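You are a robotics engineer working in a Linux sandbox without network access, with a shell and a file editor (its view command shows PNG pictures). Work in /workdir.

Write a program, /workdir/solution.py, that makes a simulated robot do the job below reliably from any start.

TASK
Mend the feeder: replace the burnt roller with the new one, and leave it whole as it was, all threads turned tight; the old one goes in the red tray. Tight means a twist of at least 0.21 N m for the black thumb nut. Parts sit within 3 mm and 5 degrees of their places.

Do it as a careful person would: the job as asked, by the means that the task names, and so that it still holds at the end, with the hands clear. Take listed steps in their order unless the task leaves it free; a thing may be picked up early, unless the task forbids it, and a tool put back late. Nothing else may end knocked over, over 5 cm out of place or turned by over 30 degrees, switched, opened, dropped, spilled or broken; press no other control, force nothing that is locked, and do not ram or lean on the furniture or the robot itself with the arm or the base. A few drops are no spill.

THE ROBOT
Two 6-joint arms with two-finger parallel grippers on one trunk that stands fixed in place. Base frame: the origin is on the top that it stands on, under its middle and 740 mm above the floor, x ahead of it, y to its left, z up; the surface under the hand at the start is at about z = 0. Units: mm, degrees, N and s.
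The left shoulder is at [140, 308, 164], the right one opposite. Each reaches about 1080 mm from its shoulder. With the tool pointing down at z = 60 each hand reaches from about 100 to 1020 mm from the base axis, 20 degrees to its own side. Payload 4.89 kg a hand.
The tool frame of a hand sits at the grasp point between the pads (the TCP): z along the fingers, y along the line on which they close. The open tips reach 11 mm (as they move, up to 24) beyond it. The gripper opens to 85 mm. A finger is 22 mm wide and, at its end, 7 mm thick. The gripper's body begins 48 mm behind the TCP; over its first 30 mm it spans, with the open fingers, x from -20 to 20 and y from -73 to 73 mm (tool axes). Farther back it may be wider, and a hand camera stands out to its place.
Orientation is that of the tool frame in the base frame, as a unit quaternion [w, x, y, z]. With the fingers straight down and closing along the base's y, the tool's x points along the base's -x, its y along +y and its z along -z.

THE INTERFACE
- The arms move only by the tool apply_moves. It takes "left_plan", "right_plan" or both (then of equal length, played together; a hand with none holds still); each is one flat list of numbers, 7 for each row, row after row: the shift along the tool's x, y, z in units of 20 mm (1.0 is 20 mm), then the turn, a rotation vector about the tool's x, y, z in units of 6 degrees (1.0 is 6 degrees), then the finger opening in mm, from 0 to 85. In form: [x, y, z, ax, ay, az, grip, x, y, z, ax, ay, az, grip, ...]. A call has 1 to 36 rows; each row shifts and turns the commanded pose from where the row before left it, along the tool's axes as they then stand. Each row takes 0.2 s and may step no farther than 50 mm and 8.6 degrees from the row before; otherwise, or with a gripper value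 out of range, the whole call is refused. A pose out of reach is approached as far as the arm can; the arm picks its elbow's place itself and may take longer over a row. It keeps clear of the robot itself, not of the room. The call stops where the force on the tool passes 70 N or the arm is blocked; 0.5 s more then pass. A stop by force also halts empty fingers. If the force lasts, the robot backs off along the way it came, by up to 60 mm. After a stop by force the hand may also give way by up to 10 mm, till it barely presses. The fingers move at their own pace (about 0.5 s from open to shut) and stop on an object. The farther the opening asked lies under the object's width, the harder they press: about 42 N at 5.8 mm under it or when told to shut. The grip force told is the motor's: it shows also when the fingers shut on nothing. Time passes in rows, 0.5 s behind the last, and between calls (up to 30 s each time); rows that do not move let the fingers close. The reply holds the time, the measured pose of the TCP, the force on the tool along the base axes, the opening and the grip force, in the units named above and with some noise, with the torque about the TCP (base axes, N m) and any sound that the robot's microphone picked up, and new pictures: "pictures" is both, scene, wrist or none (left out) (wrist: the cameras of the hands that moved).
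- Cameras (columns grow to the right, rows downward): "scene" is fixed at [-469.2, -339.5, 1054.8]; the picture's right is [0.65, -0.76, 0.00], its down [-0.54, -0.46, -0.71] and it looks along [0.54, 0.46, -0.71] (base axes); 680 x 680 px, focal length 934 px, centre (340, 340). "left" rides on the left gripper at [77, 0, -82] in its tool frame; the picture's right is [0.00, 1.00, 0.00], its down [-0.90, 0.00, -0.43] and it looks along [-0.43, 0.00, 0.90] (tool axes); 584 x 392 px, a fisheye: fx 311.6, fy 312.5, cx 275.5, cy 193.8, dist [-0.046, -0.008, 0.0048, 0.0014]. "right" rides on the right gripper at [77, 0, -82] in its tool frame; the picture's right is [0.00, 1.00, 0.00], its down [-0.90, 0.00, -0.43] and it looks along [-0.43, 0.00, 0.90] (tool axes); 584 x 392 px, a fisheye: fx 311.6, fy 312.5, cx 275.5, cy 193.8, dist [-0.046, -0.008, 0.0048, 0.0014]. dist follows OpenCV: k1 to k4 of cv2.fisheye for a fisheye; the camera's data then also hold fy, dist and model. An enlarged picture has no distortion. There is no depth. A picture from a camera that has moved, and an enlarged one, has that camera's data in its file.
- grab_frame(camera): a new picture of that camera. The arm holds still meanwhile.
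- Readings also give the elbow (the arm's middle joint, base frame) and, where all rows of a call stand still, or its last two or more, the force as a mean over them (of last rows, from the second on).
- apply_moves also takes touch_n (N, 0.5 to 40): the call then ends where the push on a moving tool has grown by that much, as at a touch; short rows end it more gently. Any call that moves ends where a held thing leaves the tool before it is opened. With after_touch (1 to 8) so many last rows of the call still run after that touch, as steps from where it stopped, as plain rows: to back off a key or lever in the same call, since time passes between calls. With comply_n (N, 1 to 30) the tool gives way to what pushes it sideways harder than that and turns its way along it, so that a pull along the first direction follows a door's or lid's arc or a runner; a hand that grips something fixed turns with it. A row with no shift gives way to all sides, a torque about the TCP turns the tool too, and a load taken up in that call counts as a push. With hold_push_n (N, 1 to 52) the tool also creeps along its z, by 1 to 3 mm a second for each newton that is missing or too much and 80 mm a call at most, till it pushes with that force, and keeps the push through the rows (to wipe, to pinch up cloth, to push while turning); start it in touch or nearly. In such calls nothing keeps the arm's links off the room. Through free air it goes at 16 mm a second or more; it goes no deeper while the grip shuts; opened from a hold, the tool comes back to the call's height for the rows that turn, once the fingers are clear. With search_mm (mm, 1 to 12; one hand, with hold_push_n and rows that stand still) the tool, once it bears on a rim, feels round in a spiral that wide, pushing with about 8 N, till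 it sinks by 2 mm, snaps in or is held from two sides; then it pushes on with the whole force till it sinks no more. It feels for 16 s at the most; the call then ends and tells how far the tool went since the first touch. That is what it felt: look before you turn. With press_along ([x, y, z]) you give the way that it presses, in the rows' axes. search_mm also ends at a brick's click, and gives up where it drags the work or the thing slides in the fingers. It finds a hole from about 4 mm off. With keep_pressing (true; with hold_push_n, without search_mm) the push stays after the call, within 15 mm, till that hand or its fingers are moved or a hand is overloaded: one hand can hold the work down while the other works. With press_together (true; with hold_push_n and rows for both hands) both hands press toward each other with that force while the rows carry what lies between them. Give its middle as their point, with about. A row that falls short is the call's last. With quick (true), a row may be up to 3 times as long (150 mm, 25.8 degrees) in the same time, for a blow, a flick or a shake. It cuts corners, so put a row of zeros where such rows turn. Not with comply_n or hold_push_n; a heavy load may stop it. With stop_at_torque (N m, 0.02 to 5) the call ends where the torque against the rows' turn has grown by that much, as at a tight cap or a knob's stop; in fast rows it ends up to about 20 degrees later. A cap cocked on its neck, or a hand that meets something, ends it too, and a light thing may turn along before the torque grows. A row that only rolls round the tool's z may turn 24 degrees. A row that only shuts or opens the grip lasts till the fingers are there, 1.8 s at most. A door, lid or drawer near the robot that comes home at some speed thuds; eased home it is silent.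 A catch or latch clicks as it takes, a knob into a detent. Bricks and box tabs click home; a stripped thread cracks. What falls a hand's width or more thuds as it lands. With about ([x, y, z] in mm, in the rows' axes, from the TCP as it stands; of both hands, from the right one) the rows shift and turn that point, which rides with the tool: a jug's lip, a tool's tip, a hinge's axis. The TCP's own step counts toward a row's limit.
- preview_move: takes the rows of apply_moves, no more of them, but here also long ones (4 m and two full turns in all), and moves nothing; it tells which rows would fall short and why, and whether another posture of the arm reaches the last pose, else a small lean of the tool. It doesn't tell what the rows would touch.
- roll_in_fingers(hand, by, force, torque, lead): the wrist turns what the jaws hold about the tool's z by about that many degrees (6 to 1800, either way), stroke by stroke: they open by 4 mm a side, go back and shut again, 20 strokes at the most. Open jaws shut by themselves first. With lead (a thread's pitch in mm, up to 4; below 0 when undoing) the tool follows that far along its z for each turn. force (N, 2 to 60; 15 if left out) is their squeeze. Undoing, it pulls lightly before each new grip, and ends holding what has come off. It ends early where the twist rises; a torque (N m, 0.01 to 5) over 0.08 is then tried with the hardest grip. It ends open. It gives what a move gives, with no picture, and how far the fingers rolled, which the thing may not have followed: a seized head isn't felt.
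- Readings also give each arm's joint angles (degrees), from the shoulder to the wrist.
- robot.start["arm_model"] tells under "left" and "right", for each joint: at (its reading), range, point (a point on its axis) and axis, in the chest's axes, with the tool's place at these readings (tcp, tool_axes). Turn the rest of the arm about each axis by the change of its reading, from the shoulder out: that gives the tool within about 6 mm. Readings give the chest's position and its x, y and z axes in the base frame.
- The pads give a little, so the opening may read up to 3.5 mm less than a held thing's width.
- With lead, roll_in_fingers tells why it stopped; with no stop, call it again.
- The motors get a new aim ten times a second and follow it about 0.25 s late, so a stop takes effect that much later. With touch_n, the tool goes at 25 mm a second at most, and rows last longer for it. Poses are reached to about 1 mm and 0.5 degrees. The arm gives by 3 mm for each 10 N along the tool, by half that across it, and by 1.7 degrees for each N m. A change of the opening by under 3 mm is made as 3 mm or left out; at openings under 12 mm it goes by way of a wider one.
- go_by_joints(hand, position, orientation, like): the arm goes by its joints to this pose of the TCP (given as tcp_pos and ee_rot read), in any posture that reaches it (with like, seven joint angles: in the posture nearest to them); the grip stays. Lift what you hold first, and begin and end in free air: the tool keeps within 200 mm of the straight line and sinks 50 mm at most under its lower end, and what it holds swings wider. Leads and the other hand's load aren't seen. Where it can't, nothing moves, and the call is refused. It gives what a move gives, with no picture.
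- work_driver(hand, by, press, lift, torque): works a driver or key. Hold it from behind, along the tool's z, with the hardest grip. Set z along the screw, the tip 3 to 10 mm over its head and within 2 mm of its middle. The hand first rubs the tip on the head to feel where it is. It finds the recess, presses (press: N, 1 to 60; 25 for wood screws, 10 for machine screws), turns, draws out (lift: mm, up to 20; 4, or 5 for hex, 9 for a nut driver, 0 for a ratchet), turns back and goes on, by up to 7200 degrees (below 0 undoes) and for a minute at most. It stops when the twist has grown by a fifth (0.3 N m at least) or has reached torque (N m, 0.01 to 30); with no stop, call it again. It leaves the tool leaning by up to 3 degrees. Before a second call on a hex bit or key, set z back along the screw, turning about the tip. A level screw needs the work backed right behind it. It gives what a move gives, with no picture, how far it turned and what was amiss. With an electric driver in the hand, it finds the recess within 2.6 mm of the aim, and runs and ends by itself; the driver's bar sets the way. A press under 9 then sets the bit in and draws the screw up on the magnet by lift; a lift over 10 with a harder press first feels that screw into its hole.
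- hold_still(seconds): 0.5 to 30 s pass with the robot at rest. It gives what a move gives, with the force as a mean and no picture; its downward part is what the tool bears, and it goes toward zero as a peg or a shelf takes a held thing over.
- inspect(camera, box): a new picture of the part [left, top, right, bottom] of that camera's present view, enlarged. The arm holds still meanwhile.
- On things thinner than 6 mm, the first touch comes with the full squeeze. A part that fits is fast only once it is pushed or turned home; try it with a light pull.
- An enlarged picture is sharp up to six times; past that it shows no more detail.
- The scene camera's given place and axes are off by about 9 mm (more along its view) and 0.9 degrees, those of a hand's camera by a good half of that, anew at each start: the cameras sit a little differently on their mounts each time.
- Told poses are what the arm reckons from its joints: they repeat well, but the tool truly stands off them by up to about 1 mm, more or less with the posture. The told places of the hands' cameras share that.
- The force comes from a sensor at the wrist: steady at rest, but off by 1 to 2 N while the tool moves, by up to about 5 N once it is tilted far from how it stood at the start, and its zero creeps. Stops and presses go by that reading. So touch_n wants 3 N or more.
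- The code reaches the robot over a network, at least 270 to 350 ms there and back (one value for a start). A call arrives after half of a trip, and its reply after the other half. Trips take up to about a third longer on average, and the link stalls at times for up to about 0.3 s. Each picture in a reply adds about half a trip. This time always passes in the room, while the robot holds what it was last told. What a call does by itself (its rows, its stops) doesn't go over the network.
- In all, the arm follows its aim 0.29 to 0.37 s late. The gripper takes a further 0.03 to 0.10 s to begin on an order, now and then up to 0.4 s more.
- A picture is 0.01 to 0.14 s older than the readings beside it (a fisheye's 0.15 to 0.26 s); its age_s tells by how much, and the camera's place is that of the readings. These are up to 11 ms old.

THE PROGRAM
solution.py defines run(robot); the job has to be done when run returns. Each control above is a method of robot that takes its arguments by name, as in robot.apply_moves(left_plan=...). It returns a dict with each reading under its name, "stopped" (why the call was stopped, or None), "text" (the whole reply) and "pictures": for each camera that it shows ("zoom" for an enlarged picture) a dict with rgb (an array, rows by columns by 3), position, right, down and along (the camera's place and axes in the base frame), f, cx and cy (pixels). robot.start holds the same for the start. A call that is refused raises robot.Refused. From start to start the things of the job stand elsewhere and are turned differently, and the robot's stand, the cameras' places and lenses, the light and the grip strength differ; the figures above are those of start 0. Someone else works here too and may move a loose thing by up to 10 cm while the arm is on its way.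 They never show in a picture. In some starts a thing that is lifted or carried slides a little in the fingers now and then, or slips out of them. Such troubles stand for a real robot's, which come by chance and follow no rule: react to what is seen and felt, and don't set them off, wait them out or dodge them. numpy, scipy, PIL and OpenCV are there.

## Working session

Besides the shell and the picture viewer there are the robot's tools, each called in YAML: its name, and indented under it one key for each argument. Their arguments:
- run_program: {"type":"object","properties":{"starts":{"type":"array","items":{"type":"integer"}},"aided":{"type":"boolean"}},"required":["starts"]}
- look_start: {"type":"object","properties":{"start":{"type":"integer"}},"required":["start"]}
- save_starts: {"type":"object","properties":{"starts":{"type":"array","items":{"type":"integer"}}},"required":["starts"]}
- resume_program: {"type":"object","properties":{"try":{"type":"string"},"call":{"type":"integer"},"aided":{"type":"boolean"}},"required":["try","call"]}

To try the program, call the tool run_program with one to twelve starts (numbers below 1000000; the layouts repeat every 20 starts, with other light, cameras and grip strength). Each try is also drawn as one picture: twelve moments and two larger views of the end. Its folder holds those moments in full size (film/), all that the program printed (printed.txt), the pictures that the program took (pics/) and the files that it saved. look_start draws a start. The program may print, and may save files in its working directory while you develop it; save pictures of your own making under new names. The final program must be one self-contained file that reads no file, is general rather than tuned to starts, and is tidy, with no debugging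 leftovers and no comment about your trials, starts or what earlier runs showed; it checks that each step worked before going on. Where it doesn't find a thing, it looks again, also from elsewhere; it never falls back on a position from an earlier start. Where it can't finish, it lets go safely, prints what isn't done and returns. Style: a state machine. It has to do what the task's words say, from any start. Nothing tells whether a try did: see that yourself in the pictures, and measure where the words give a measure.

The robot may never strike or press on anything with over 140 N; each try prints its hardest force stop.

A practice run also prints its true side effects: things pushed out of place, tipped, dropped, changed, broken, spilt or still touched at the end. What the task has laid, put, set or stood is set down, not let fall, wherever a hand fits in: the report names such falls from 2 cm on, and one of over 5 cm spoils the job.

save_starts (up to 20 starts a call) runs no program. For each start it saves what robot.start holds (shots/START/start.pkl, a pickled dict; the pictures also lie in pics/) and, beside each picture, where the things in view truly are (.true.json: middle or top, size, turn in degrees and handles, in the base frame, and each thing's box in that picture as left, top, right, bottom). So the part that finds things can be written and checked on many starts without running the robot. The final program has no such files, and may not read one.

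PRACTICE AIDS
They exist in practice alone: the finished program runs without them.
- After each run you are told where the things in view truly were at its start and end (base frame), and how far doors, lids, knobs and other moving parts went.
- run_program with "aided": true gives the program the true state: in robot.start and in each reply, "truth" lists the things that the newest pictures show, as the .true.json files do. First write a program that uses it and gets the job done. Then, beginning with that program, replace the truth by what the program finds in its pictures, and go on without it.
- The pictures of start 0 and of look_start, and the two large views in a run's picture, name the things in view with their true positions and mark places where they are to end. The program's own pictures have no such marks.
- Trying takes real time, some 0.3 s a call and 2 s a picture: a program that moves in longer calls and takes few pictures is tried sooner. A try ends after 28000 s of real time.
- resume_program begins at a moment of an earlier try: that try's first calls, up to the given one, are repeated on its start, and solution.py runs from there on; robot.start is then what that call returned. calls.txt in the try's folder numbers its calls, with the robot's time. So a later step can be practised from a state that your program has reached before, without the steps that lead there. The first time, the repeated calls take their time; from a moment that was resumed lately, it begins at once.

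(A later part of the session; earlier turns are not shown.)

run_program:
  starts: [320,325,328,332,333,335,337,339,324,330,322,326]
  aided: false

```text
start 320: the program ran to its end; ended at 1153 s after 481 calls; force stops 0; side effects: none; picture: runs/018_start320/film.png
truly, at the start (base frame, mm): metal drive roller middle [270.0, 272.0, 42.0], turned -90.0 degrees; new roller middle [149.0, 281.0, 24.0], turned -16.0 degrees; brass collar middle [270.0, 272.0, 72.0], turned -90.0 degrees; brass collar middle [270.0, 228.0, 72.0], turned -90.0 degrees; bridge bar middle [270.0, 250.0, 83.0], turned -90.0 degrees; orange guard middle [270.0, 250.0, 100.0], turned -90.0 degrees; blue shaft cap middle [270.0, 273.0, 95.0], turned -90.0 degrees; blue shaft cap middle [270.0, 228.0, 95.0], turned -90.0 degrees; black thumb nut middle [270.0, 342.0, 100.0], turned -90.0 degrees; black thumb nut middle [270.0, 158.0, 100.0], turned -90.0 degrees; burnt roller middle [270.0, 228.0, 42.0], turned -90.0 degrees; leaflet middle [567.0, 368.0, 133.0], turned -107.0 degrees
truly, at the end (base frame, mm): metal drive roller middle [270.0, 272.0, 42.0], turned -90.0 degrees; new roller middle [270.0, 227.0, 42.0], turned -43.0 degrees; brass collar middle [270.0, 272.0, 72.0], turned -90.0 degrees; brass collar middle [270.0, 227.0, 72.0], turned -111.0 degrees; bridge bar middle [270.0, 250.0, 83.0], turned -90.0 degrees; orange guard middle [269.0, 249.0, 100.0], turned -90.0 degrees; blue shaft cap middle [270.0, 273.0, 95.0], turned -90.0 degrees; blue shaft cap middle [270.0, 227.0, 95.0], turned -72.0 degrees; black thumb nut middle [270.0, 342.0, 100.0], turned -55.0 degrees; black thumb nut middle [270.0, 158.0, 100.0], turned -99.0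 degrees; burnt roller middle [158.0, 25.0, 28.0], turned -135.0 degrees; scrap top [157.0, 23.0, 4.0], turned -60.0 degrees; red tray middle [157.0, 23.0, 18.0], turned -60.0 degrees
1772s real, cpu 51; Setback in PICK: the bridge bar is no longer between the fingers. | Setback in PICK: the bridge bar is not where it was seen. | Found the bridge bar on the table. | The feeder is mended.

start 325: the program ran to its end; ended at 1180 s after 496 calls; force stops 0; side effects: none; picture: runs/018_start325/film.png
truly, at the start (base frame, mm): metal drive roller middle [270.0, -227.0, 42.0], turned -90.0 degrees; new roller middle [111.0, -231.0, 24.0], turned -135.0 degrees; brass collar middle [270.0, -227.0, 72.0], turned -90.0 degrees; brass collar middle [270.0, -272.0, 72.0], turned -90.0 degrees; bridge bar middle [270.0, -250.0, 83.0], turned -90.0 degrees; orange guard middle [270.0, -250.0, 100.0], turned -90.0 degrees; blue shaft cap middle [270.0, -227.0, 95.0], turned -90.0 degrees; blue shaft cap middle [270.0, -272.0, 95.0], turned -90.0 degrees; black thumb nut middle [270.0, -158.0, 100.0], turned -90.0 degrees; black thumb nut middle [270.0, -342.0, 100.0], turned -90.0 degrees; burnt roller middle [270.0, -272.0, 42.0], turned -90.0 degrees; scrap top [315.0, -520.0, 4.0], turned -63.0 degrees; leaflet middle [551.0, -289.0, 133.0], turned -102.0 degrees; red tray middle [315.0, -520.0, 18.0], turned -63.0 degrees
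truly, at the end (base frame, mm): metal drive roller middle [270.0, -227.0, 42.0], turned -90.0 degrees; new roller middle [270.0, -272.0, 42.0], turned 72.0 degrees; bridge bar middle [270.0, -250.0, 83.0], turned -90.0 degrees; orange guard middle [270.0, -250.0, 100.0], turned -90.0 degrees; black thumb nut middle [270.0, -158.0, 100.0], turned 95.0 degrees; black thumb nut middle [270.0, -342.0, 100.0], turned 139.0 degrees; burnt roller middle [311.0, -521.0, 28.0], turned -139.0 degrees; scrap top [315.0, -520.0, 4.0], turned -63.0 degrees; red tray middle [315.0, -520.0, 18.0], turned -63.0 degrees; leaflet middle [551.0, -289.0, 133.0], turned -102.0 degrees
1748s real, cpu 70; Setback in SURVEY: the feeder is nowhere to be seen. | Setback in PICK: the fingers met something on the way down. | Setback in PICK: the bridge bar is not where it was seen. | Found the bridge bar on the table. | The thumb nut has slid in the fingers; taking it anew. | The feeder is mended.

start 328: the program ran to its end; ended at 979 s after 413 calls; force stops 0; side effects: none; picture: runs/018_start328/film.png
truly, at the start (base frame, mm): metal drive roller middle [281.0, -253.0, 42.0], turned -45.0 degrees; new roller middle [143.0, -162.0, 24.0], turned 127.0 degrees; brass collar middle [281.0, -253.0, 72.0], turned -45.0 degrees; brass collar middle [313.0, -285.0, 72.0], turned -45.0 degrees; bridge bar middle [297.0, -269.0, 83.0], turned -45.0 degrees; orange guard middle [297.0, -269.0, 100.0], turned -45.0 degrees; blue shaft cap middle [281.0, -253.0, 95.0], turned -45.0 degrees; blue shaft cap middle [313.0, -285.0, 95.0], turned -45.0 degrees; black thumb nut middle [232.0, -204.0, 100.0], turned -45.0 degrees; black thumb nut middle [362.0, -334.0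, 100.0], turned -45.0 degrees; burnt roller middle [313.0, -285.0, 42.0], turned -45.0 degrees; scrap top [295.0, -463.0, 4.0], turned -45.0 degrees; leaflet middle [564.0, -159.0, 133.0], turned -50.0 degrees; red tray middle [295.0, -463.0, 18.0], turned -45.0 degrees
truly, at the end (base frame, mm): metal drive roller middle [281.0, -253.0, 42.0], turned -45.0 degrees; new roller middle [313.0, -285.0, 42.0], turned 99.0 degrees; brass collar middle [281.0, -253.0, 72.0], turned -45.0 degrees; brass collar middle [313.0, -285.0, 72.0], turned -159.0 degrees; bridge bar middle [297.0, -269.0, 83.0], turned -45.0 degrees; orange guard middle [298.0, -269.0, 100.0], turned -45.0 degrees; blue shaft cap middle [281.0, -253.0, 95.0], turned -26.0 degrees; blue shaft cap middle [313.0, -285.0, 95.0], turned -26.0 degrees; black thumb nut middle [232.0, -204.0, 100.0], turned 162.0 degrees; black thumb nut middle [362.0, -334.0, 100.0], turned -169.0 degrees; burnt roller middle [298.0, -461.0, 28.0], turned -105.0 degrees; scrap top [295.0, -463.0, 4.0], turned -45.0 degrees; red tray middle [295.0, -463.0, 18.0], turned -45.0 degrees; leaflet middle [564.0, -159.0, 133.0], turned -50.0 degrees
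1544s real, cpu 40; The feeder is mended.

start 332: the program ran to its end; ended at 962 s after 405 calls; force stops 0; side effects: none; picture: runs/018_start332/film.png
truly, at the start (base frame, mm): metal drive roller middle [210.0, -182.0, 42.0], turned -45.0 degrees; new roller middle [48.0, -105.0, 24.0], turned 153.0 degrees; bridge bar middle [226.0, -198.0, 83.0], turned -45.0 degrees; orange guard middle [226.0, -198.0, 100.0], turned -45.0 degrees; black thumb nut middle [161.0, -133.0, 100.0], turned -45.0 degrees; black thumb nut middle [291.0, -263.0, 100.0], turned -45.0 degrees; burnt roller middle [242.0, -214.0, 42.0], turned -45.0 degrees; scrap top [339.0, -447.0, 4.0], turned -18.0 degrees; leaflet middle [513.0, -45.0, 133.0], turned -54.0 degrees; red tray middle [339.0, -447.0, 18.0], turned -18.0 degrees
truly, at the end (base frame, mm): metal drive roller middle [210.0, -182.0, 42.0], turned -45.0 degrees; new roller middle [242.0, -214.0, 42.0], turned -166.0 degrees; bridge bar middle [227.0, -198.0, 83.0], turned -45.0 degrees; orange guard middle [227.0, -198.0, 100.0], turned -45.0 degrees; black thumb nut middle [161.0, -133.0, 100.0], turned -113.0 degrees; black thumb nut middle [291.0, -263.0, 100.0], turned -115.0 degrees; burnt roller middle [340.0, -445.0, 28.0], turned -94.0 degrees; scrap top [339.0, -447.0, 4.0], turned -18.0 degrees; red tray middle [339.0, -447.0, 18.0], turned -18.0 degrees
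1500s real, cpu 41; The feeder is mended.

start 333: the program ran to its end; ended at 1133 s after 502 calls; force stops 0; side effects: none; picture: runs/018_start333/film.png
truly, at the start (base frame, mm): metal drive roller middle [270.0, 72.0, 42.0], turned -90.0 degrees; new roller middle [141.0, 56.0, 24.0], turned 6.0 degrees; bridge bar middle [270.0, 50.0, 83.0], turned -90.0 degrees; orange guard middle [270.0, 50.0, 100.0], turned -90.0 degrees; black thumb nut middle [270.0, 142.0, 100.0], turned -90.0 degrees; black thumb nut middle [270.0, -42.0, 100.0], turned -90.0 degrees; burnt roller middle [270.0, 28.0, 42.0], turned -90.0 degrees; scrap top [296.0, -214.0, 4.0], turned -83.0 degrees; leaflet middle [603.0, -22.0, 133.0], turned -106.0 degrees; red tray middle [296.0, -214.0, 18.0], turned -83.0 degrees
truly, at the end (base frame, mm): metal drive roller middle [270.0, 72.0, 42.0], turned -90.0 degrees; new roller middle [270.0, 28.0, 42.0], turned 108.0 degrees; brass collar middle [270.0, 72.0, 72.0], turned -90.0 degrees; brass collar middle [270.0, 28.0, 72.0], turned -90.0 degrees; bridge bar middle [270.0, 50.0, 83.0], turned -90.0 degrees; orange guard middle [271.0, 50.0, 100.0], turned -90.0 degrees; blue shaft cap middle [270.0, 72.0, 95.0], turned -160.0 degrees; blue shaft cap middle [270.0, 27.0, 95.0], turned -89.0 degrees; black thumb nut middle [270.0, 142.0, 100.0], turned 167.0 degrees; black thumb nut middle [270.0, -42.0, 100.0], turned -30.0 degrees; burnt roller middle [296.0, -216.0, 28.0], turned 171.0 degrees; scrap top [296.0, -214.0, 4.0], turned -83.0 degrees; red tray middle [296.0, -214.0, 18.0], turned -83.0 degrees; leaflet middle [603.0, -22.0, 133.0], turned -106.0 degrees
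1819s real, cpu 54; The thumb nut has slid in the fingers; taking it anew. | The feeder is mended.

start 335: the program ran to its end; ended at 625 s after 308 calls; force stops 0; side effects: none; picture: runs/018_start335/film.png
truly, at the start (base frame, mm): metal drive roller middle [270.0, 72.0, 42.0], turned -90.0 degrees; new roller middle [255.0, 275.0, 24.0], turned -41.0 degrees; bridge bar middle [270.0, 50.0, 83.0], turned -90.0 degrees; orange guard middle [270.0, 50.0, 100.0], turned -90.0 degrees; black thumb nut middle [270.0, 142.0, 100.0], turned -90.0 degrees; black thumb nut middle [270.0, -42.0, 100.0], turned -90.0 degrees; burnt roller middle [270.0, 28.0, 42.0], turned -90.0 degrees; scrap top [136.0, -91.0, 4.0], turned -58.0 degrees; leaflet middle [666.0, 161.0, 133.0], turned -91.0 degrees
truly, at the end (base frame, mm): metal drive roller middle [270.0, 72.0, 42.0], turned -90.0 degrees; new roller middle [270.0, 27.0, 42.0], turned -81.0 degrees; brass collar middle [270.0, 72.0, 72.0], turned -90.0 degrees; brass collar middle [270.0, 28.0, 72.0], turned -111.0 degrees; bridge bar middle [73.0, 237.0, 5.0], turned 174.0 degrees; orange guard middle [419.0, -122.0, 12.0], turned -120.0 degrees; blue shaft cap middle [380.0, -1.0, 7.0], turned -60.0 degrees; blue shaft cap middle [420.0, 158.0, 7.0], turned -60.0 degrees; black thumb nut middle [420.0, 59.0, 9.0], turned -96.0 degrees; black thumb nut middle [140.0, 59.0, 9.0], turned 174.0 degrees; burnt roller middle [136.0, -92.0, 28.0], turned -118.0 degrees; scrap top [136.0, -91.0, 4.0], turned -58.0 degrees; red tray middle [136.0, -91.0, 18.0], turned -58.0 degrees
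929s real, cpu 35; Setback in PICK: the bridge bar is no longer between the fingers. | Setback in PICK: the bridge bar is not where it was seen. | Found the bridge bar on the table. | Setback in PICK: the bridge bar cannot be reached. | Not done: the bridge bar on the feeder. | Not done: the cap on the feeder. | Not done: the guard on the feeder. | Not done: the thumb nut on the feeder.

start 337: the program ran to its end; ended at 833 s after 372 calls; force stops 0; side effects: fu roller is still touched; picture: runs/018_start337/film.png
truly, at the start (base frame, mm): metal drive roller middle [270.0, -227.0, 42.0], turned -90.0 degrees; new roller middle [246.0, 92.0, 24.0], turned -91.0 degrees; bridge bar middle [270.0, -250.0, 83.0], turned -90.0 degrees; orange guard middle [270.0, -250.0, 100.0], turned -90.0 degrees; black thumb nut middle [270.0, -158.0, 100.0], turned -90.0 degrees; black thumb nut middle [270.0, -342.0, 100.0], turned -90.0 degrees; burnt roller middle [270.0, -272.0, 42.0], turned -90.0 degrees; scrap top [270.0, -502.0, 4.0], turned -118.0 degrees; red tray middle [270.0, -502.0, 18.0], turned -118.0 degrees; leaflet middle [536.0, -260.0, 133.0], turned -103.0 degrees
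truly, at the end (base frame, mm): metal drive roller middle [270.0, -227.0, 42.0], turned -90.0 degrees; new roller middle [419.0, -561.0, 257.0], turned 143.0 degrees; brass collar middle [270.0, -227.0, 72.0], turned -90.0 degrees; bridge bar middle [400.0, 41.0, 5.0], turned 0.0 degrees; orange guard middle [280.0, -40.0, 12.0], turned 0.0 degrees; blue shaft cap middle [381.0, -139.0, 7.0], turned -120.0 degrees; blue shaft cap middle [61.0, -140.0, 7.0], turned -30.0 degrees; black thumb nut middle [141.0, -160.0, 9.0], turned -132.0 degrees; black thumb nut middle [381.0, -220.0, 9.0], turned 4.0 degrees; burnt roller middle [272.0, -503.0, 28.0], turned -146.0 degrees; scrap top [270.0, -502.0, 4.0], turned -118.0 degrees; red tray middle [270.0, -502.0, 18.0], turned -118.0 degrees; leaflet middle [536.0, -260.0, 133.0], turned -103.0 degrees
1347s real, cpu 43; Setback in MOUNT: the new roller does not go onto its pins. | The new roller has slid in the fingers; taking it anew. | Setback in PARK: the new roller found no footing. | While letting go: the new roller found no footing. | Not done: the new roller on the feeder. | Not done: the collar on the feeder. | Not done: the bridge bar on the feeder. | Not done: the cap on the feeder. | Not done: the guard on the feeder. | Not done: the thumb nut on the feeder.

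start 339: the program ran to its end; ended at 1003 s after 416 calls; force stops 0; side effects: none; picture: runs/018_start339/film.png
truly, at the start (base frame, mm): metal drive roller middle [270.0, -27.0, 42.0], turned -90.0 degrees; new roller middle [166.0, 28.0, 24.0], turned 139.0 degrees; bridge bar middle [270.0, -50.0, 83.0], turned -90.0 degrees; orange guard middle [270.0, -50.0, 100.0], turned -90.0 degrees; blue shaft cap middle [270.0, -27.0, 95.0], turned -90.0 degrees; blue shaft cap middle [270.0, -72.0, 95.0], turned -90.0 degrees; black thumb nut middle [270.0, 42.0, 100.0], turned -90.0 degrees; black thumb nut middle [270.0, -142.0, 100.0], turned -90.0 degrees; burnt roller middle [270.0, -72.0, 42.0], turned -90.0 degrees; scrap top [152.0, -223.0, 4.0], turned -120.0 degrees; leaflet middle [602.0, -46.0, 133.0], turned -109.0 degrees
truly, at the end (base frame, mm): metal drive roller middle [270.0, -27.0, 42.0], turned -90.0 degrees; new roller middle [270.0, -73.0, 42.0], turned 104.0 degrees; bridge bar middle [270.0, -50.0, 83.0], turned -90.0 degrees; orange guard middle [270.0, -51.0, 100.0], turned -90.0 degrees; black thumb nut middle [270.0, 42.0, 100.0], turned 163.0 degrees; black thumb nut middle [270.0, -142.0, 100.0], turned -92.0 degrees; burnt roller middle [153.0, -201.0, 28.0], turned -60.0 degrees; scrap top [152.0, -223.0, 4.0], turned -120.0 degrees; red tray middle [152.0, -223.0, 18.0], turned -120.0 degrees
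1543s real, cpu 44; Setback in PICK: the cap is no longer between the fingers. | Setback in PICK: the cap is not where it was seen. | Found the cap on the table. | The feeder is mended.

start 324: the program ran to its end; ended at 755 s after 358 calls; force stops 0; side effects: none; picture: runs/018_start324/film.png
truly, at the start (base frame, mm): metal drive roller middle [270.0, -127.0, 42.0], turned -90.0 degrees; new roller middle [392.0, -204.0, 24.0], turned -19.0 degrees; bridge bar middle [270.0, -150.0, 83.0], turned -90.0 degrees; orange guard middle [270.0, -150.0, 100.0], turned -90.0 degrees; black thumb nut middle [270.0, -58.0, 100.0], turned -90.0 degrees; black thumb nut middle [270.0, -242.0, 100.0], turned -90.0 degrees; burnt roller middle [270.0, -172.0, 42.0], turned -90.0 degrees; scrap top [241.0, -371.0, 4.0], turned -72.0 degrees; leaflet middle [577.0, -274.0, 133.0], turned -81.0 degrees; red tray middle [241.0, -371.0, 18.0], turned -72.0 degrees
truly, at the end (base frame, mm): metal drive roller middle [270.0, -127.0, 42.0], turned -90.0 degrees; new roller middle [270.0, -173.0, 42.0], turned -173.0 degrees; brass collar middle [270.0, -127.0, 72.0], turned -90.0 degrees; brass collar middle [270.0, -172.0, 72.0], turned -90.0 degrees; bridge bar middle [351.0, -245.0, 5.0], turned -96.0 degrees; orange guard middle [261.0, 60.0, 12.0], turned 0.0 degrees; blue shaft cap middle [161.0, -80.0, 7.0], turned -60.0 degrees; blue shaft cap middle [380.0, -41.0, 7.0], turned -60.0 degrees; black thumb nut middle [120.0, -140.0, 9.0], turned -61.0 degrees; black thumb nut middle [380.0, -120.0, 9.0], turned 141.0 degrees; burnt roller middle [242.0, -388.0, 28.0], turned 47.0 degrees; scrap top [241.0, -371.0, 4.0], turned -72.0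 degrees; leaflet middle [577.0, -274.0, 133.0], turned -81.0 degrees; red tray middle [241.0, -371.0, 18.0], turned -72.0 degrees
1114s real, cpu 46; The burnt roller needs another grip to go into the tray. | Setback in PICK: the bridge bar slipped out of the fingers. | Found the bridge bar on the table. | Setback in MOUNT: the bridge bar slipped out of the fingers. | The bridge bar has slid in the fingers; taking it anew. | Setback in PARK: the bridge bar slipped out of the fingers. | Setback in PICK: the bridge bar cannot be reached. | Not done: the bridge bar on the feeder. | Not done: the cap on the feeder. | Not done: the guard on the feeder. | Not done: the thumb nut on the feeder.

start 330: the program ran to its end; ended at 922 s after 388 calls; force stops 0; side effects: none; picture: runs/018_start330/film.png
truly, at the start (base frame, mm): metal drive roller middle [270.0, -27.0, 42.0], turned -90.0 degrees; new roller middle [145.0, -45.0, 24.0], turned 137.0 degrees; brass collar middle [270.0, -27.0, 72.0], turned -90.0 degrees; brass collar middle [270.0, -72.0, 72.0], turned -90.0 degrees; bridge bar middle [270.0, -50.0, 83.0], turned -90.0 degrees; orange guard middle [270.0, -50.0, 100.0], turned -90.0 degrees; blue shaft cap middle [270.0, -27.0, 95.0], turned -90.0 degrees; blue shaft cap middle [270.0, -72.0, 95.0], turned -90.0 degrees; black thumb nut middle [270.0, 42.0, 100.0], turned -90.0 degrees; black thumb nut middle [270.0, -142.0, 100.0], turned -90.0 degrees; burnt roller middle [270.0, -72.0, 42.0], turned -90.0 degrees; scrap top [246.0, -280.0, 4.0], turned -116.0 degrees; leaflet middle [603.0, -142.0, 133.0], turned -93.0 degrees
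truly, at the end (base frame, mm): metal drive roller middle [270.0, -27.0, 42.0], turned -90.0 degrees; new roller middle [270.0, -73.0, 42.0], turned -155.0 degrees; bridge bar middle [270.0, -50.0, 83.0], turned -90.0 degrees; orange guard middle [271.0, -49.0, 100.0], turned -90.0 degrees; black thumb nut middle [270.0, 42.0, 100.0], turned 161.0 degrees; black thumb nut middle [270.0, -142.0, 100.0], turned 8.0 degrees; burnt roller middle [248.0, -282.0, 28.0], turned -171.0 degrees; scrap top [246.0, -280.0, 4.0], turned -116.0 degrees; red tray middle [246.0, -280.0, 18.0], turned -116.0 degrees; leaflet middle [603.0, -142.0, 133.0], turned -93.0 degrees
1398s real, cpu 38; The feeder is mended.

start 322: the program ran to its end; ended at 1021 s after 438 calls; force stops 0; side effects: none; picture: runs/018_start322/film.png
truly, at the start (base frame, mm): metal drive roller middle [281.0, -253.0, 42.0], turned -45.0 degrees; new roller middle [317.0, -120.0, 24.0], turned -168.0 degrees; bridge bar middle [297.0, -269.0, 83.0], turned -45.0 degrees; orange guard middle [297.0, -269.0, 100.0], turned -45.0 degrees; black thumb nut middle [232.0, -204.0, 100.0], turned -45.0 degrees; black thumb nut middle [362.0, -334.0, 100.0], turned -45.0 degrees; burnt roller middle [313.0, -285.0, 42.0], turned -45.0 degrees; scrap top [268.0, -439.0, 4.0], turned -140.0 degrees; leaflet middle [473.0, -13.0, 133.0], turned -36.0 degrees; red tray middle [268.0, -439.0, 18.0], turned -140.0 degrees
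truly, at the end (base frame, mm): metal drive roller middle [281.0, -253.0, 42.0], turned -45.0 degrees; new roller middle [313.0, -285.0, 42.0], turned 152.0 degrees; bridge bar middle [297.0, -269.0, 83.0], turned -45.0 degrees; orange guard middle [297.0, -270.0, 100.0], turned -45.0 degrees; black thumb nut middle [232.0, -204.0, 100.0], turned -138.0 degrees; black thumb nut middle [362.0, -334.0, 100.0], turned -165.0 degrees; burnt roller middle [287.0, -433.0, 28.0], turned -80.0 degrees; scrap top [268.0, -439.0, 4.0], turned -140.0 degrees; red tray middle [268.0, -439.0, 18.0], turned -140.0 degrees
1624s real, cpu 46; The cap has slid in the fingers; taking it anew. | The guard has slid in the fingers; taking it anew. | The feeder is mended.

start 326: the program ran to its end; ended at 1060 s after 457 calls; force stops 0; side effects: none; picture: runs/018_start326/film.png
truly, at the start (base frame, mm): metal drive roller middle [210.0, -182.0, 42.0], turned -45.0 degrees; brass collar middle [242.0, -214.0, 72.0], turned -45.0 degrees; bridge bar middle [226.0, -198.0, 83.0], turned -45.0 degrees; orange guard middle [226.0, -198.0, 100.0], turned -45.0 degrees; blue shaft cap middle [210.0, -182.0, 95.0], turned -45.0 degrees; black thumb nut middle [161.0, -133.0, 100.0], turned -45.0 degrees; black thumb nut middle [291.0, -263.0, 100.0], turned -45.0 degrees; burnt roller middle [242.0, -214.0, 42.0], turned -45.0 degrees; scrap top [312.0, -426.0, 4.0], turned -45.0 degrees; red tray middle [312.0, -426.0, 18.0], turned -45.0 degrees; leaflet middle [350.0, 87.0, 133.0], turned -33.0 degrees
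truly, at the end (base frame, mm): metal drive roller middle [210.0, -182.0, 42.0], turned -45.0 degrees; new roller middle [242.0, -214.0, 42.0], turned -39.0 degrees; brass collar middle [210.0, -182.0, 72.0], turned -45.0 degrees; bridge bar middle [226.0, -198.0, 83.0], turned -45.0 degrees; orange guard middle [226.0, -197.0, 100.0], turned -45.0 degrees; blue shaft cap middle [210.0, -182.0, 95.0], turned -63.0 degrees; black thumb nut middle [161.0, -133.0, 100.0], turned -115.0 degrees; black thumb nut middle [291.0, -263.0, 100.0], turned -106.0 degrees; burnt roller middle [309.0, -428.0, 28.0], turned -105.0 degrees; scrap top [312.0, -426.0, 4.0], turned -45.0 degrees; red tray middle [312.0, -426.0, 18.0], turned -45.0 degrees
1601s real, cpu 49; Found the collar on the table. | Setback in PICK: the collar is not where it was seen. | The thumb nut has slid in the fingers; taking it anew. | The feeder is mended.
```

```bash
cd /workdir; grep -n "new roller" runs/018_start337/log.txt | head -3; awk '/The burnt roller is in the red tray/{f=1} f' runs/018_start337/log.txt | cut -c1-230 | head -60
```

```text
201:>>> Setback in MOUNT: the new roller does not go onto its pins.
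246:>>> Setback in MOUNT: the new roller does not go onto its pins.
265:>>> The new roller has slid in the fingers; taking it anew.
>>> The burnt roller is in the red tray.
194 t462 reach_for<pick r1 [272.0, -502.9, 141.8] y-146.3 l0.2 F [0.09, -0.03, -0.22] T [0.01, 0.01, -0.01] g 59.1 0.0  
196 t470 reach_for<pick r33 [239.0, 91.1, 138.4] y-30.1 l0.5 F [0.5, -0.2, 0.3] T [0.04, 0.06, 0.01] g 59.1 0.1  
   FIT f020_reach_for_roller sup 0.99 step [5.31, 3.92, 0.0, 0.0, 0.0, 0.0] at [246.4, 92.3, 0.0] -30.1 
199 t473 reach_for<pick r3 [245.9, 92.2, 138.2] y-30.1 l0.6 F [-0.4, 0.3, -0.2] T [-0.04, -0.07, 0.01] g 59.1 0.1  
   FIT f021_reach_for_roller sup 0.99 step [0.51, -0.06, 0.0, 0.0, 0.0, 0.0] at [246.8, 92.0, 0.0] -30.1 
201 t476 go_down_on<pick r2 [246.9, 91.9, 123.1] y-30.3 l0.3 F [0.2, 0.3, 0.3] T [-0.04, 0.03, 0.02] g 59.1 0.0  
202 t480 go_down_on<pick r16 [246.7, 91.9, 48.3] y-30.3 l0.3 F [0.5, 0.0, 0.0] T [0.0, 0.05, 0.01] g 59.1 0.0 {'touch_n': 8} 
   FIT f022_is_still_there_roller sup 0.99 step [-0.66, 0.07, 0.0, 0.0, 0.0, -0.01] at [246.3, 92.4, 0.0] -30.1 
204 t482 close_on<pick r1 [246.6, 91.8, 48.5] y-30.3 l0.3 F [0.19, -0.02, 0.24] T [0.01, 0.05, 0.01] g 42.9 45.3  
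   FIT f023_grip_as_seen_roller sup 0.99 step [-0.47, 0.36, 0.13, 0.05, -0.04, 0.01] at [246.4, 92.3, 0.1] -30.3 
206 t485 take_up<pick r6 [246.6, 91.8, 108.1] y-30.3 l0.3 F [0.1, -0.3, -1.7] T [0.03, 0.02, -0.01] g 42.9 45.6  
208 t490 mount r19 [270.0, -272.3, 178.1] y-89.8 l0.1 F [-0.2, -0.3, -1.1] T [0.04, -0.02, 0.01] g 42.9 46.0  
   FIT f024_grip_as_seen_roller sup 0.73 step [-0.17, 0.33, 0.5, -0.17, -0.39, 0.01] at [270.3, -272.1, 130.1] -89.8 
210 t493 thread_on<mount r6 [270.3, -272.2, 149.8] y-89.8 l0.2 F [0.4, 0.2, -1.3] T [-0.03, 0.05, 0.02] g 42.9 45.5 {'touch_n': 8} 
211 t495 thread_on<mount r36 [270.6, -272.2, 145.2] y-89.8 l0.3 F [0.0, -0.2, 0.2] T [-0.03, 0.07, 0.02] g 42.9 45.1 {'touch_n': 5} stopped in row 5 (right hand): touch
212 t496 thread_on<mount r2 [270.7, -270.6, 147.4] y-89.8 l0.2 F [0.2, 0.1, -1.3] T [-0.02, 0.03, 0.01] g 42.9 45.0  
213 t498 thread_on<mount r36 [270.8, -270.9, 145.5] y-89.8 l0.1 F [-0.2, -0.1, 0.5] T [0.0, 0.04, 0.0] g 42.9 44.8 {'touch_n': 5} stopped in row 4 (right hand): touch
214 t499 thread_on<mount r2 [269.9, -271.5, 147.9] y-89.8 l0.2 F [0.3, 0.2, -1.7] T [-0.03, 0.05, 0.0] g 42.9 45.1  
215 t501 thread_on<mount r36 [270.1, -272.1, 144.7] y-89.8 l0.3 F [0.3, -0.9, -0.7] T [-0.11, 0.03, 0.02] g 42.9 45.8 {'touch_n': 5} stopped in row 4 (right hand): touch
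216 t502 thread_on<mount r2 [268.8, -272.4, 147.4] y-89.8 l0.2 F [0.2, 0.2, -1.6] T [-0.03, 0.03, 0.0] g 42.9 45.1  
217 t504 thread_on<mount r36 [269.8, -272.8, 144.2] y-89.8 l0.1 F [0.2, -0.1, -1.5] T [-0.03, -0.04, 0.01] g 42.9 45.4 {'touch_n': 5} stopped in row 5 (right hand): touch
218 t506 thread_on<mount r2 [270.2, -273.6, 146.9] y-89.8 l0.2 F [0.0, 0.4, -1.6] T [-0.06, 0.0, 0.0] g 42.9 45.1  
219 t507 thread_on<mount r36 [270.3, -273.5, 144.7] y-89.8 l0.2 F [0.3, 0.1, -1.3] T [-0.01, 0.05, 0.0] g 42.9 45.0 {'touch_n': 5} stopped in row 4 (right hand): touch
220 t509 thread_on<mount r2 [271.5, -273.7, 147.0] y-89.8 l0.2 F [0.0, 0.3, -1.5] T [-0.05, 0.0, 0.0] g 42.9 45.8  
221 t510 thread_on<mount r36 [271.7, -273.8, 145.4] y-89.8 l0.2 F [-0.3, 0.4, 0.1] T [-0.07, -0.01, 0.01] g 42.9 45.0 {'touch_n': 5} stopped in row 4 (right hand): touch
222 t512 thread_on<mount r2 [272.0, -272.4, 147.6] y-89.8 l0.1 F [0.0, 0.2, -1.9] T [-0.03, 0.0, 0.01] g 42.9 45.1  
223 t514 thread_on<mount r36 [272.2, -272.4, 145.5] y-89.8 l0.1 F [-0.4, -0.1, 0.1] T [0.0, 0.0, 0.01] g 42.9 45.5 {'touch_n': 5} stopped in row 4 (right hand): touch
224 t515 thread_on<mount r3 [268.5, -271.1, 147.8] y-89.8 l0.2 F [0.4, -0.1, -1.5] T [0.02, 0.06, 0.01] g 42.9 45.3  
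225 t517 thread_on<mount r36 [268.9, -271.1, 145.4] y-89.8 l0.1 F [0.1, 0.1, 0.0] T [-0.01, 0.06, 0.01] g 42.9 45.2 {'touch_n': 5} stopped in row 4 (right hand): touch
226 t518 thread_on<mount r2 [267.9, -272.9, 147.7] y-89.8 l0.2 F [0.1, 0.3, -1.4] T [-0.03, 0.02, 0.0] g 42.9 45.2  
227 t520 thread_on<mount r36 [269.3, -273.3, 143.8] y-89.8 l0.2 F [2.3, -0.5, -2.8] T [-0.06, -0.06, 0.01] g 42.9 45.4 {'touch_n': 5} stopped in row 5 (right hand): touch
228 t522 thread_on<mount r2 [269.8, -275.4, 147.6] y-89.8 l0.2 F [0.2, 0.1, -1.6] T [-0.02, 0.03, 0.0] g 42.9 45.1  
229 t523 thread_on<mount r36 [270.2, -275.1, 145.4] y-89.8 l0.2 F [-0.1, 0.2, 0.1] T [-0.02, -0.01, 0.02] g 42.9 45.1 {'touch_n': 5} stopped in row 4 (right hand): touch
230 t524 thread_on<mount r2 [271.6, -273.9, 147.4] y-89.8 l0.2 F [0.2, 0.0, -1.5] T [0.0, 0.01, 0.01] g 42.9 45.0  
231 t526 thread_on<mount r36 [272.0, -273.7, 145.5] y-89.8 l0.2 F [-0.2, 0.3, 0.5] T [-0.03, 0.05, 0.02] g 42.9 45.9 {'touch_n': 5} stopped in row 4 (right hand): touch
232 t528 thread_on<mount r2 [272.5, -271.9, 147.7] y-89.8 l0.1 F [0.3, 0.0, -1.5] T [0.0, 0.05, -0.01] g 42.9 45.3  
233 t529 thread_on<mount r36 [272.5, -271.7, 145.4] y-89.8 l0.1 F [-0.1, 0.0, 0.3] T [-0.01, 0.04, 0.02] g 42.9 45.5 {'touch_n': 5} stopped in row 4 (right hand): touch
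234 t530 thread_on<mount r2 [271.4, -270.3, 147.7] y-89.8 l0.2 F [0.4, 0.2, -1.4] T [-0.02, 0.06, 0.01] g 42.9 45.2  
235 t532 thread_on<mount r36 [271.4, -270.2, 145.5] y-89.8 l0.1 F [0.0, 0.3, 0.2] T [-0.04, 0.04, 0.0] g 42.9 45.6 {'touch_n': 5} stopped in row 4 (right hand): touch
>>> Setback in MOUNT: the new roller does not go onto its pins.
236 t535 recover r8 [270.8, -270.1, 184.8] y-89.8 l0.2 F [0.2, 0.5, -1.5] T [-0.06, 0.04, 0.0] g 42.9 45.3 {'touch_n': 30} 
238 t541 park r21 [420.5, -560.3, 138.9] y-150.3 l0.2 F [0.0, 0.3, -1.0] T [-0.04, 0.01, 0.01] g 42.9 45.5  
240 t546 set_down<park r20 [419.9, -560.2, 53.6] y-150.2 l0.2 F [0.3, -0.1, -1.1] T [0.01, 0.04, 0.02] g 42.9 45.8 {'touch_n': 6} 
241 t549 set_down<park r11 [419.7, -560.1, 48.5] y-150.3 l0.2 F [0.1, 0.5, 0.7] T [-0.04, 0.08, 0.02] g 42.9 45.0 {'touch_n': 4} stopped in row 9 (right hand): touch
242 t550 set_down<park r1 [419.7, -560.1, 48.4] y-150.3 l0.2 F [0.1, 0.31, 0.18] T [-0.04, 0.02, 0.02] g 59.1 0.1  
243 t553 set_down<park r7 [419.5, -560.1, 138.3] y-150.3 l0.2 F [0.2, 0.2, -0.4] T [-0.01, 0.02, 0.0] g 59.1 0.0  
   FIT f025_set_down_roller sup 0.93 step [-1.08, 0.21, 0.0, 0.0, 0.0, 0.0] at [421.0, -559.6, 0.0] -150.3 
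245 t554 reach_for<pick r1 [419.6, -560.1, 138.4] y-150.3 l0.2 F [0.09, 0.21, -0.27] T [-0.04, 0.04, 0.0] g 59.1 0.2  
247 t556 reach_for<pick r3 [420.6, -559.3, 138.3] y-150.3 l0.2 F [0.2, 0.3, 0.0] T [-0.04, 0.02, 0.0] g 59.1 0.1  
   FIT f026_reach_for_roller sup 0.98 step [-0.03, 0.24, 0.0, 0.0, 0.0, 0.0] at [421.2, -559.8, 0.0] -150.3 
249 t559 go_down_on<pick r2 [421.0, -560.0, 122.5] y-150.3 l0.1 F [0.2, -0.2, 0.0] T [0.02, 0.02, 0.02] g 59.1 0.0  
250 t563 go_down_on<pick r15 [421.0, -559.4, 47.8] y-150.3 l0.2 F [0.1, -0.1, 0.2] T [0.02, 0.01, 0.03] g 59.1 0.2 {'touch_n': 8} 
   FIT f027_is_still_there_roller sup 0.99 step [-0.48, 0.04, 0.0, 0.0, 0.0, 0.02] at [421.6, -559.6, 0.0] -150.2 
252 t565 close_on<pick r1 [421.0, -559.5, 48.0] y-150.3 l0.2 F [-0.07, 0.39, 0.76] T [-0.06, 0.05, 0.02] g 42.9 45.1  
   FIT f028_grip_as_seen_roller sup 0.99 step [-0.46, 0.52, -0.06, -0.07, -0.36, 0.04] at [421.7, -559.8, -0.1] -150.3 
254 t568 take_up<pick r6 [420.7, -559.5, 108.1] y-150.3 l0.2 F [0.5, -0.1, -1.7] T [0.02, 0.08, -0.01] g 42.9 45.4  
256 t574 mount r22 [269.6, -272.3, 178.4] y-90.2 l0.2 F [0.0, 0.2, -1.4] T [-0.04, 0.01, 0.01] g 42.9 45.5  
   FIT f029_grip_as_seen_roller sup 0.81 step [0.91, 0.83, -0.21, -0.17, -0.74, 0.02] at [270.4, -273.1, 130.2] -90.1 
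258 t576 thread_on<mount r6 [270.3, -272.5, 148.6] y-90.2 l0.0 F [0.2, 0.3, -0.6] T [-0.05, 0.03, 0.01] g 42.9 46.5 {'touch_n': 8} 
```

```bash
cd /workdir && awk '/The collar is on the feeder/{f=1} f' runs/018_start324/log.txt | cut -c1-230 | head -60
```

```text
>>> The collar is on the feeder.
270 t622 reach_for<pick r1 [269.4, -171.6, 182.3] y-90.6 l0.3 F [0.59, -0.4, 0.01] T [0.06, 0.07, -0.02] g 50.0 0.0  
272 t626 reach_for<pick r11 [400.0, -380.3, 115.6] y-90.0 l0.2 F [0.4, -0.1, -0.2] T [0.02, 0.05, 0.01] g 50.0 0.1  
   FIT f035_reach_for_bar sup 0.99 step [-0.17, -0.05, 0.0, 0.0, 0.0, -0.03] at [399.8, -379.8, 0.0] -90.0 
274 t628 go_down_on<pick r1 [399.7, -380.0, 100.8] y-90.0 l0.3 F [0.6, -0.3, 0.2] T [0.04, 0.06, 0.01] g 49.6 0.1  
275 t632 go_down_on<pick r16 [400.1, -379.7, 26.2] y-90.0 l0.3 F [0.3, -0.5, 0.1] T [0.09, 0.02, 0.02] g 49.6 0.1 {'touch_n': 8} 
   FIT f036_is_still_there_bar sup 0.99 step [-0.19, 0.33, 0.0, 0.0, 0.0, -0.0] at [400.2, -379.6, 0.0] -90.0 
277 t635 close_on<pick r1 [399.8, -379.6, 26.3] y-90.0 l0.2 F [0.05, -0.32, 1.0] T [0.21, 0.05, 0.02] g 34.0 38.0  
   FIT f037_grip_as_seen_bar sup 0.66 step [-0.49, 0.15, 0.04, -0.01, 0.75, 0.03] at [399.9, -379.3, 0.0] -90.0 
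279 t638 take_up<pick r6 [399.3, -379.7, 81.6] y-90.0 l0.2 F [0.3, -0.5, 0.1] T [0.07, 0.02, -0.04] g 0.0 27.8  stopped in row 6 (right hand): the held thing left the tool; the commanded pose is now the measured one
>>> Setback in PICK: the bridge bar slipped out of the fingers.
280 t643 recover r21 [398.2, -379.5, 184.6] y-90.0 l0.0 F [0.4, -0.3, 0.0] T [0.07, 0.03, 0.0] g 0.0 27.8 {'touch_n': 30} 
281 t645 locate r1 [398.3, -379.5, 184.5] y-90.0 l0.0 F [0.48, -0.35, -0.12] T [0.08, 0.07, -0.01] g 85.3 0.0  
283 t648 search<locate r7 [399.6, -391.7, 318.8] y-90.1 l9.9 F [0.3, 0.3, 0.1] T [-0.02, 0.04, -0.01] g 85.3 0.1  
>>> Found the bridge bar on the table.
285 t651 reach_for<pick r1 [399.6, -391.7, 318.8] y-90.1 l9.9 F [0.33, 0.1, 0.04] T [0.03, 0.03, 0.0] g 50.0 0.2  
287 t654 reach_for<pick r9 [396.9, -380.1, 116.0] y-90.1 l0.2 F [0.6, -0.4, 0.3] T [0.06, 0.06, 0.0] g 50.0 0.1  
   FIT f038_reach_for_bar sup 0.99 step [-0.87, 0.31, 0.0, 0.0, 0.0, 0.07] at [397.8, -379.4, 0.0] -90.0 
289 t657 go_down_on<pick r2 [397.8, -379.2, 100.9] y-90.1 l0.2 F [0.7, -0.5, -0.1] T [0.08, 0.07, 0.01] g 50.0 0.1  
290 t660 go_down_on<pick r15 [397.9, -379.5, 25.6] y-90.1 l0.1 F [0.1, -0.2, 0.0] T [0.05, -0.01, 0.01] g 50.0 0.2 {'touch_n': 8} 
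   FIT f039_is_still_there_bar sup 0.99 step [-0.06, 0.2, 0.0, 0.0, 0.0, -0.01] at [398.0, -379.3, 0.0] -90.1 
292 t663 close_on<pick r1 [397.7, -379.5, 25.7] y-90.1 l0.2 F [0.32, -0.33, 0.67] T [0.11, 0.04, -0.01] g 34.0 38.1  
   FIT f040_grip_as_seen_bar sup 0.62 step [-0.31, 0.48, 0.02, -0.04, 0.63, 0.01] at [398.2, -379.1, 0.0] -90.1 
294 t666 take_up<pick r6 [397.5, -379.6, 85.7] y-90.1 l0.2 F [0.5, -0.5, -2.0] T [0.07, 0.03, -0.03] g 34.0 38.3  
296 t668 mount r14 [397.6, -379.6, 143.3] y-90.1 l0.2 F [0.6, -0.4, -0.1] T [0.07, 0.09, -0.03] g 0.0 21.2  stopped in row 3 (right hand): the held thing left the tool; the commanded pose is now the measured one
>>> Setback in MOUNT: the bridge bar slipped out of the fingers.
297 t671 recover r9 [397.4, -379.4, 185.4] y-90.1 l0.2 F [0.4, -0.4, -0.2] T [0.07, 0.06, 0.0] g 0.0 21.1 {'touch_n': 30} 
298 t673 locate r1 [397.5, -379.4, 185.2] y-90.1 l0.2 F [0.53, -0.47, -0.28] T [0.09, 0.07, 0.0] g 85.3 0.0  
300 t676 search<locate r7 [397.0, -391.3, 319.2] y-90.1 l9.9 F [0.3, 0.2, -0.1] T [-0.02, 0.04, -0.02] g 85.3 0.1  
>>> Found the bridge bar on the table.
302 t679 reach_for<pick r1 [397.1, -391.4, 319.1] y-90.1 l9.9 F [0.32, -0.14, -0.09] T [0.03, 0.04, -0.03] g 50.3 0.0  
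304 t682 reach_for<pick r9 [399.6, -380.2, 115.3] y-92.2 l0.3 F [0.4, -0.3, 0.2] T [0.03, 0.04, 0.02] g 50.3 0.1  
   FIT f041_reach_for_bar sup 0.99 step [-0.54, 0.0, 0.0, 0.0, 0.0, 0.07] at [399.2, -380.1, 0.0] -92.3 
306 t684 go_down_on<pick r1 [399.3, -380.2, 100.7] y-92.3 l0.1 F [0.6, -0.3, 0.4] T [0.05, 0.06, 0.01] g 50.3 0.1  
307 t689 go_down_on<pick r16 [399.1, -380.4, 25.9] y-92.3 l0.1 F [0.0, -0.6, 0.5] T [0.09, -0.02, 0.02] g 50.3 0.0 {'touch_n': 8} 
   FIT f042_is_still_there_bar sup 0.99 step [-0.1, 0.18, 0.0, 0.0, 0.0, 0.02] at [399.4, -380.0, 0.0] -92.3 
309 t692 close_on<pick r1 [398.9, -380.3, 26.0] y-92.3 l0.1 F [-0.15, -0.65, 0.76] T [-0.19, 0.02, -0.07] g 34.0 37.1  
   FIT f043_grip_as_seen_bar sup 0.66 step [-0.42, 0.34, 0.33, -0.02, 0.83, 0.01] at [399.2, -379.7, 0.3] -92.3 
311 t694 take_up<pick r6 [398.7, -380.6, 85.6] y-92.3 l0.1 F [0.6, -0.6, -2.0] T [0.09, 0.08, -0.02] g 34.0 37.3  
313 t699 mount r14 [269.6, -149.8, 156.4] y-90.2 l0.2 F [0.6, -0.1, -1.6] T [0.02, 0.07, -0.01] g 34.0 36.5  
   FIT f044_grip_as_seen_bar sup 0.91 step [0.15, 0.18, -2.59, 0.01, 0.39, 0.14] at [269.8, -149.6, 127.8] -90.0 
>>> The bridge bar has slid in the fingers; taking it anew.
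316 t703 park r13 [370.7, -275.8, 152.6] y-89.9 l0.4 F [0.7, -0.7, 0.1] T [0.1, 0.09, 0.01] g 0.0 28.7  heard: thud / stopped in row 8 (right hand): the held thing left the tool; the commanded pose is now the measured one
>>> Setback in PARK: the bridge bar slipped out of the fingers.
317 t706 recover r7 [370.6, -275.7, 184.5] y-89.9 l0.4 F [0.8, -0.6, -0.3] T [0.09, 0.1, -0.02] g 0.0 28.8 {'touch_n': 30} 
318 t708 locate r1 [370.7, -275.6, 185.2] y-89.9 l0.4 F [0.76, -0.47, -0.27] T [0.07, 0.08, 0.0] g 85.3 0.1  
320 t710 search<locate r7 [370.4, -287.6, 318.8] y-89.9 l9.8 F [0.8, 0.2, 0.0] T [-0.02, 0.08, 0.02] g 85.3 0.1  
>>> Found the bridge bar on the table.
322 t713 reach_for<pick r1 [370.4, -287.6, 318.7] y-89.9 l9.8 F [0.65, 0.22, -0.1] T [-0.02, 0.08, 0.02] g 50.0 0.1  
324 t716 search<reach_for r4 [350.7, -257.5, 318.7] y-89.9 l9.8 F [0.6, -0.4, -0.1] T [0.08, 0.05, 0.01] g 50.0 0.0  
>>> Setback in PICK: the bridge bar cannot be reached.
326 t718 recover r1 [350.8, -257.5, 318.7] y-89.9 l9.8 F [0.62, -0.16, -0.14] T [0.05, 0.03, 0.01] g 50.0 0.0 {'touch_n': 30} 
327 t719 reach_for<pick r1 [350.8, -257.5, 318.7] y-89.9 l9.8 F [0.64, -0.15, -0.11] T [0.05, 0.05, 0.02] g 50.0 0.3  
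329 t722 search<reach_for r3 [351.4, -257.1, 318.7] y-89.9 l9.8 F [0.5, 0.0, 0.2] T [0.02, 0.04, 0.01] g 50.0 0.1  
>>> Setback in PICK: the bridge bar cannot be reached.
331 t724 recover r1 [351.4, -257.1, 318.7] y-89.9 l9.8 F [0.61, -0.06, 0.16] T [0.03, 0.06, 0.02] g 50.0 0.1 {'touch_n': 30} 
332 t725 reach_for<pick r1 [351.4, -257.1, 318.7] y-89.9 l9.8 F [0.62, -0.05, 0.15] T [0.01, 0.04, 0.01] g 50.0 0.2  
334 t727 search<reach_for r3 [351.2, -256.6, 319.5] y-90.0 l10.2 F [0.9, -0.2, 0.0] T [0.05, 0.13, 0.01] g 50.0 0.0  
>>> Setback in PICK: the bridge bar cannot be reached.
336 t730 recover r1 [351.2, -256.5, 319.5] y-90.0 l10.2 F [0.97, -0.24, 0.02] T [0.05, 0.1, 0.02] g 50.0 0.1 {'touch_n': 30} 
```

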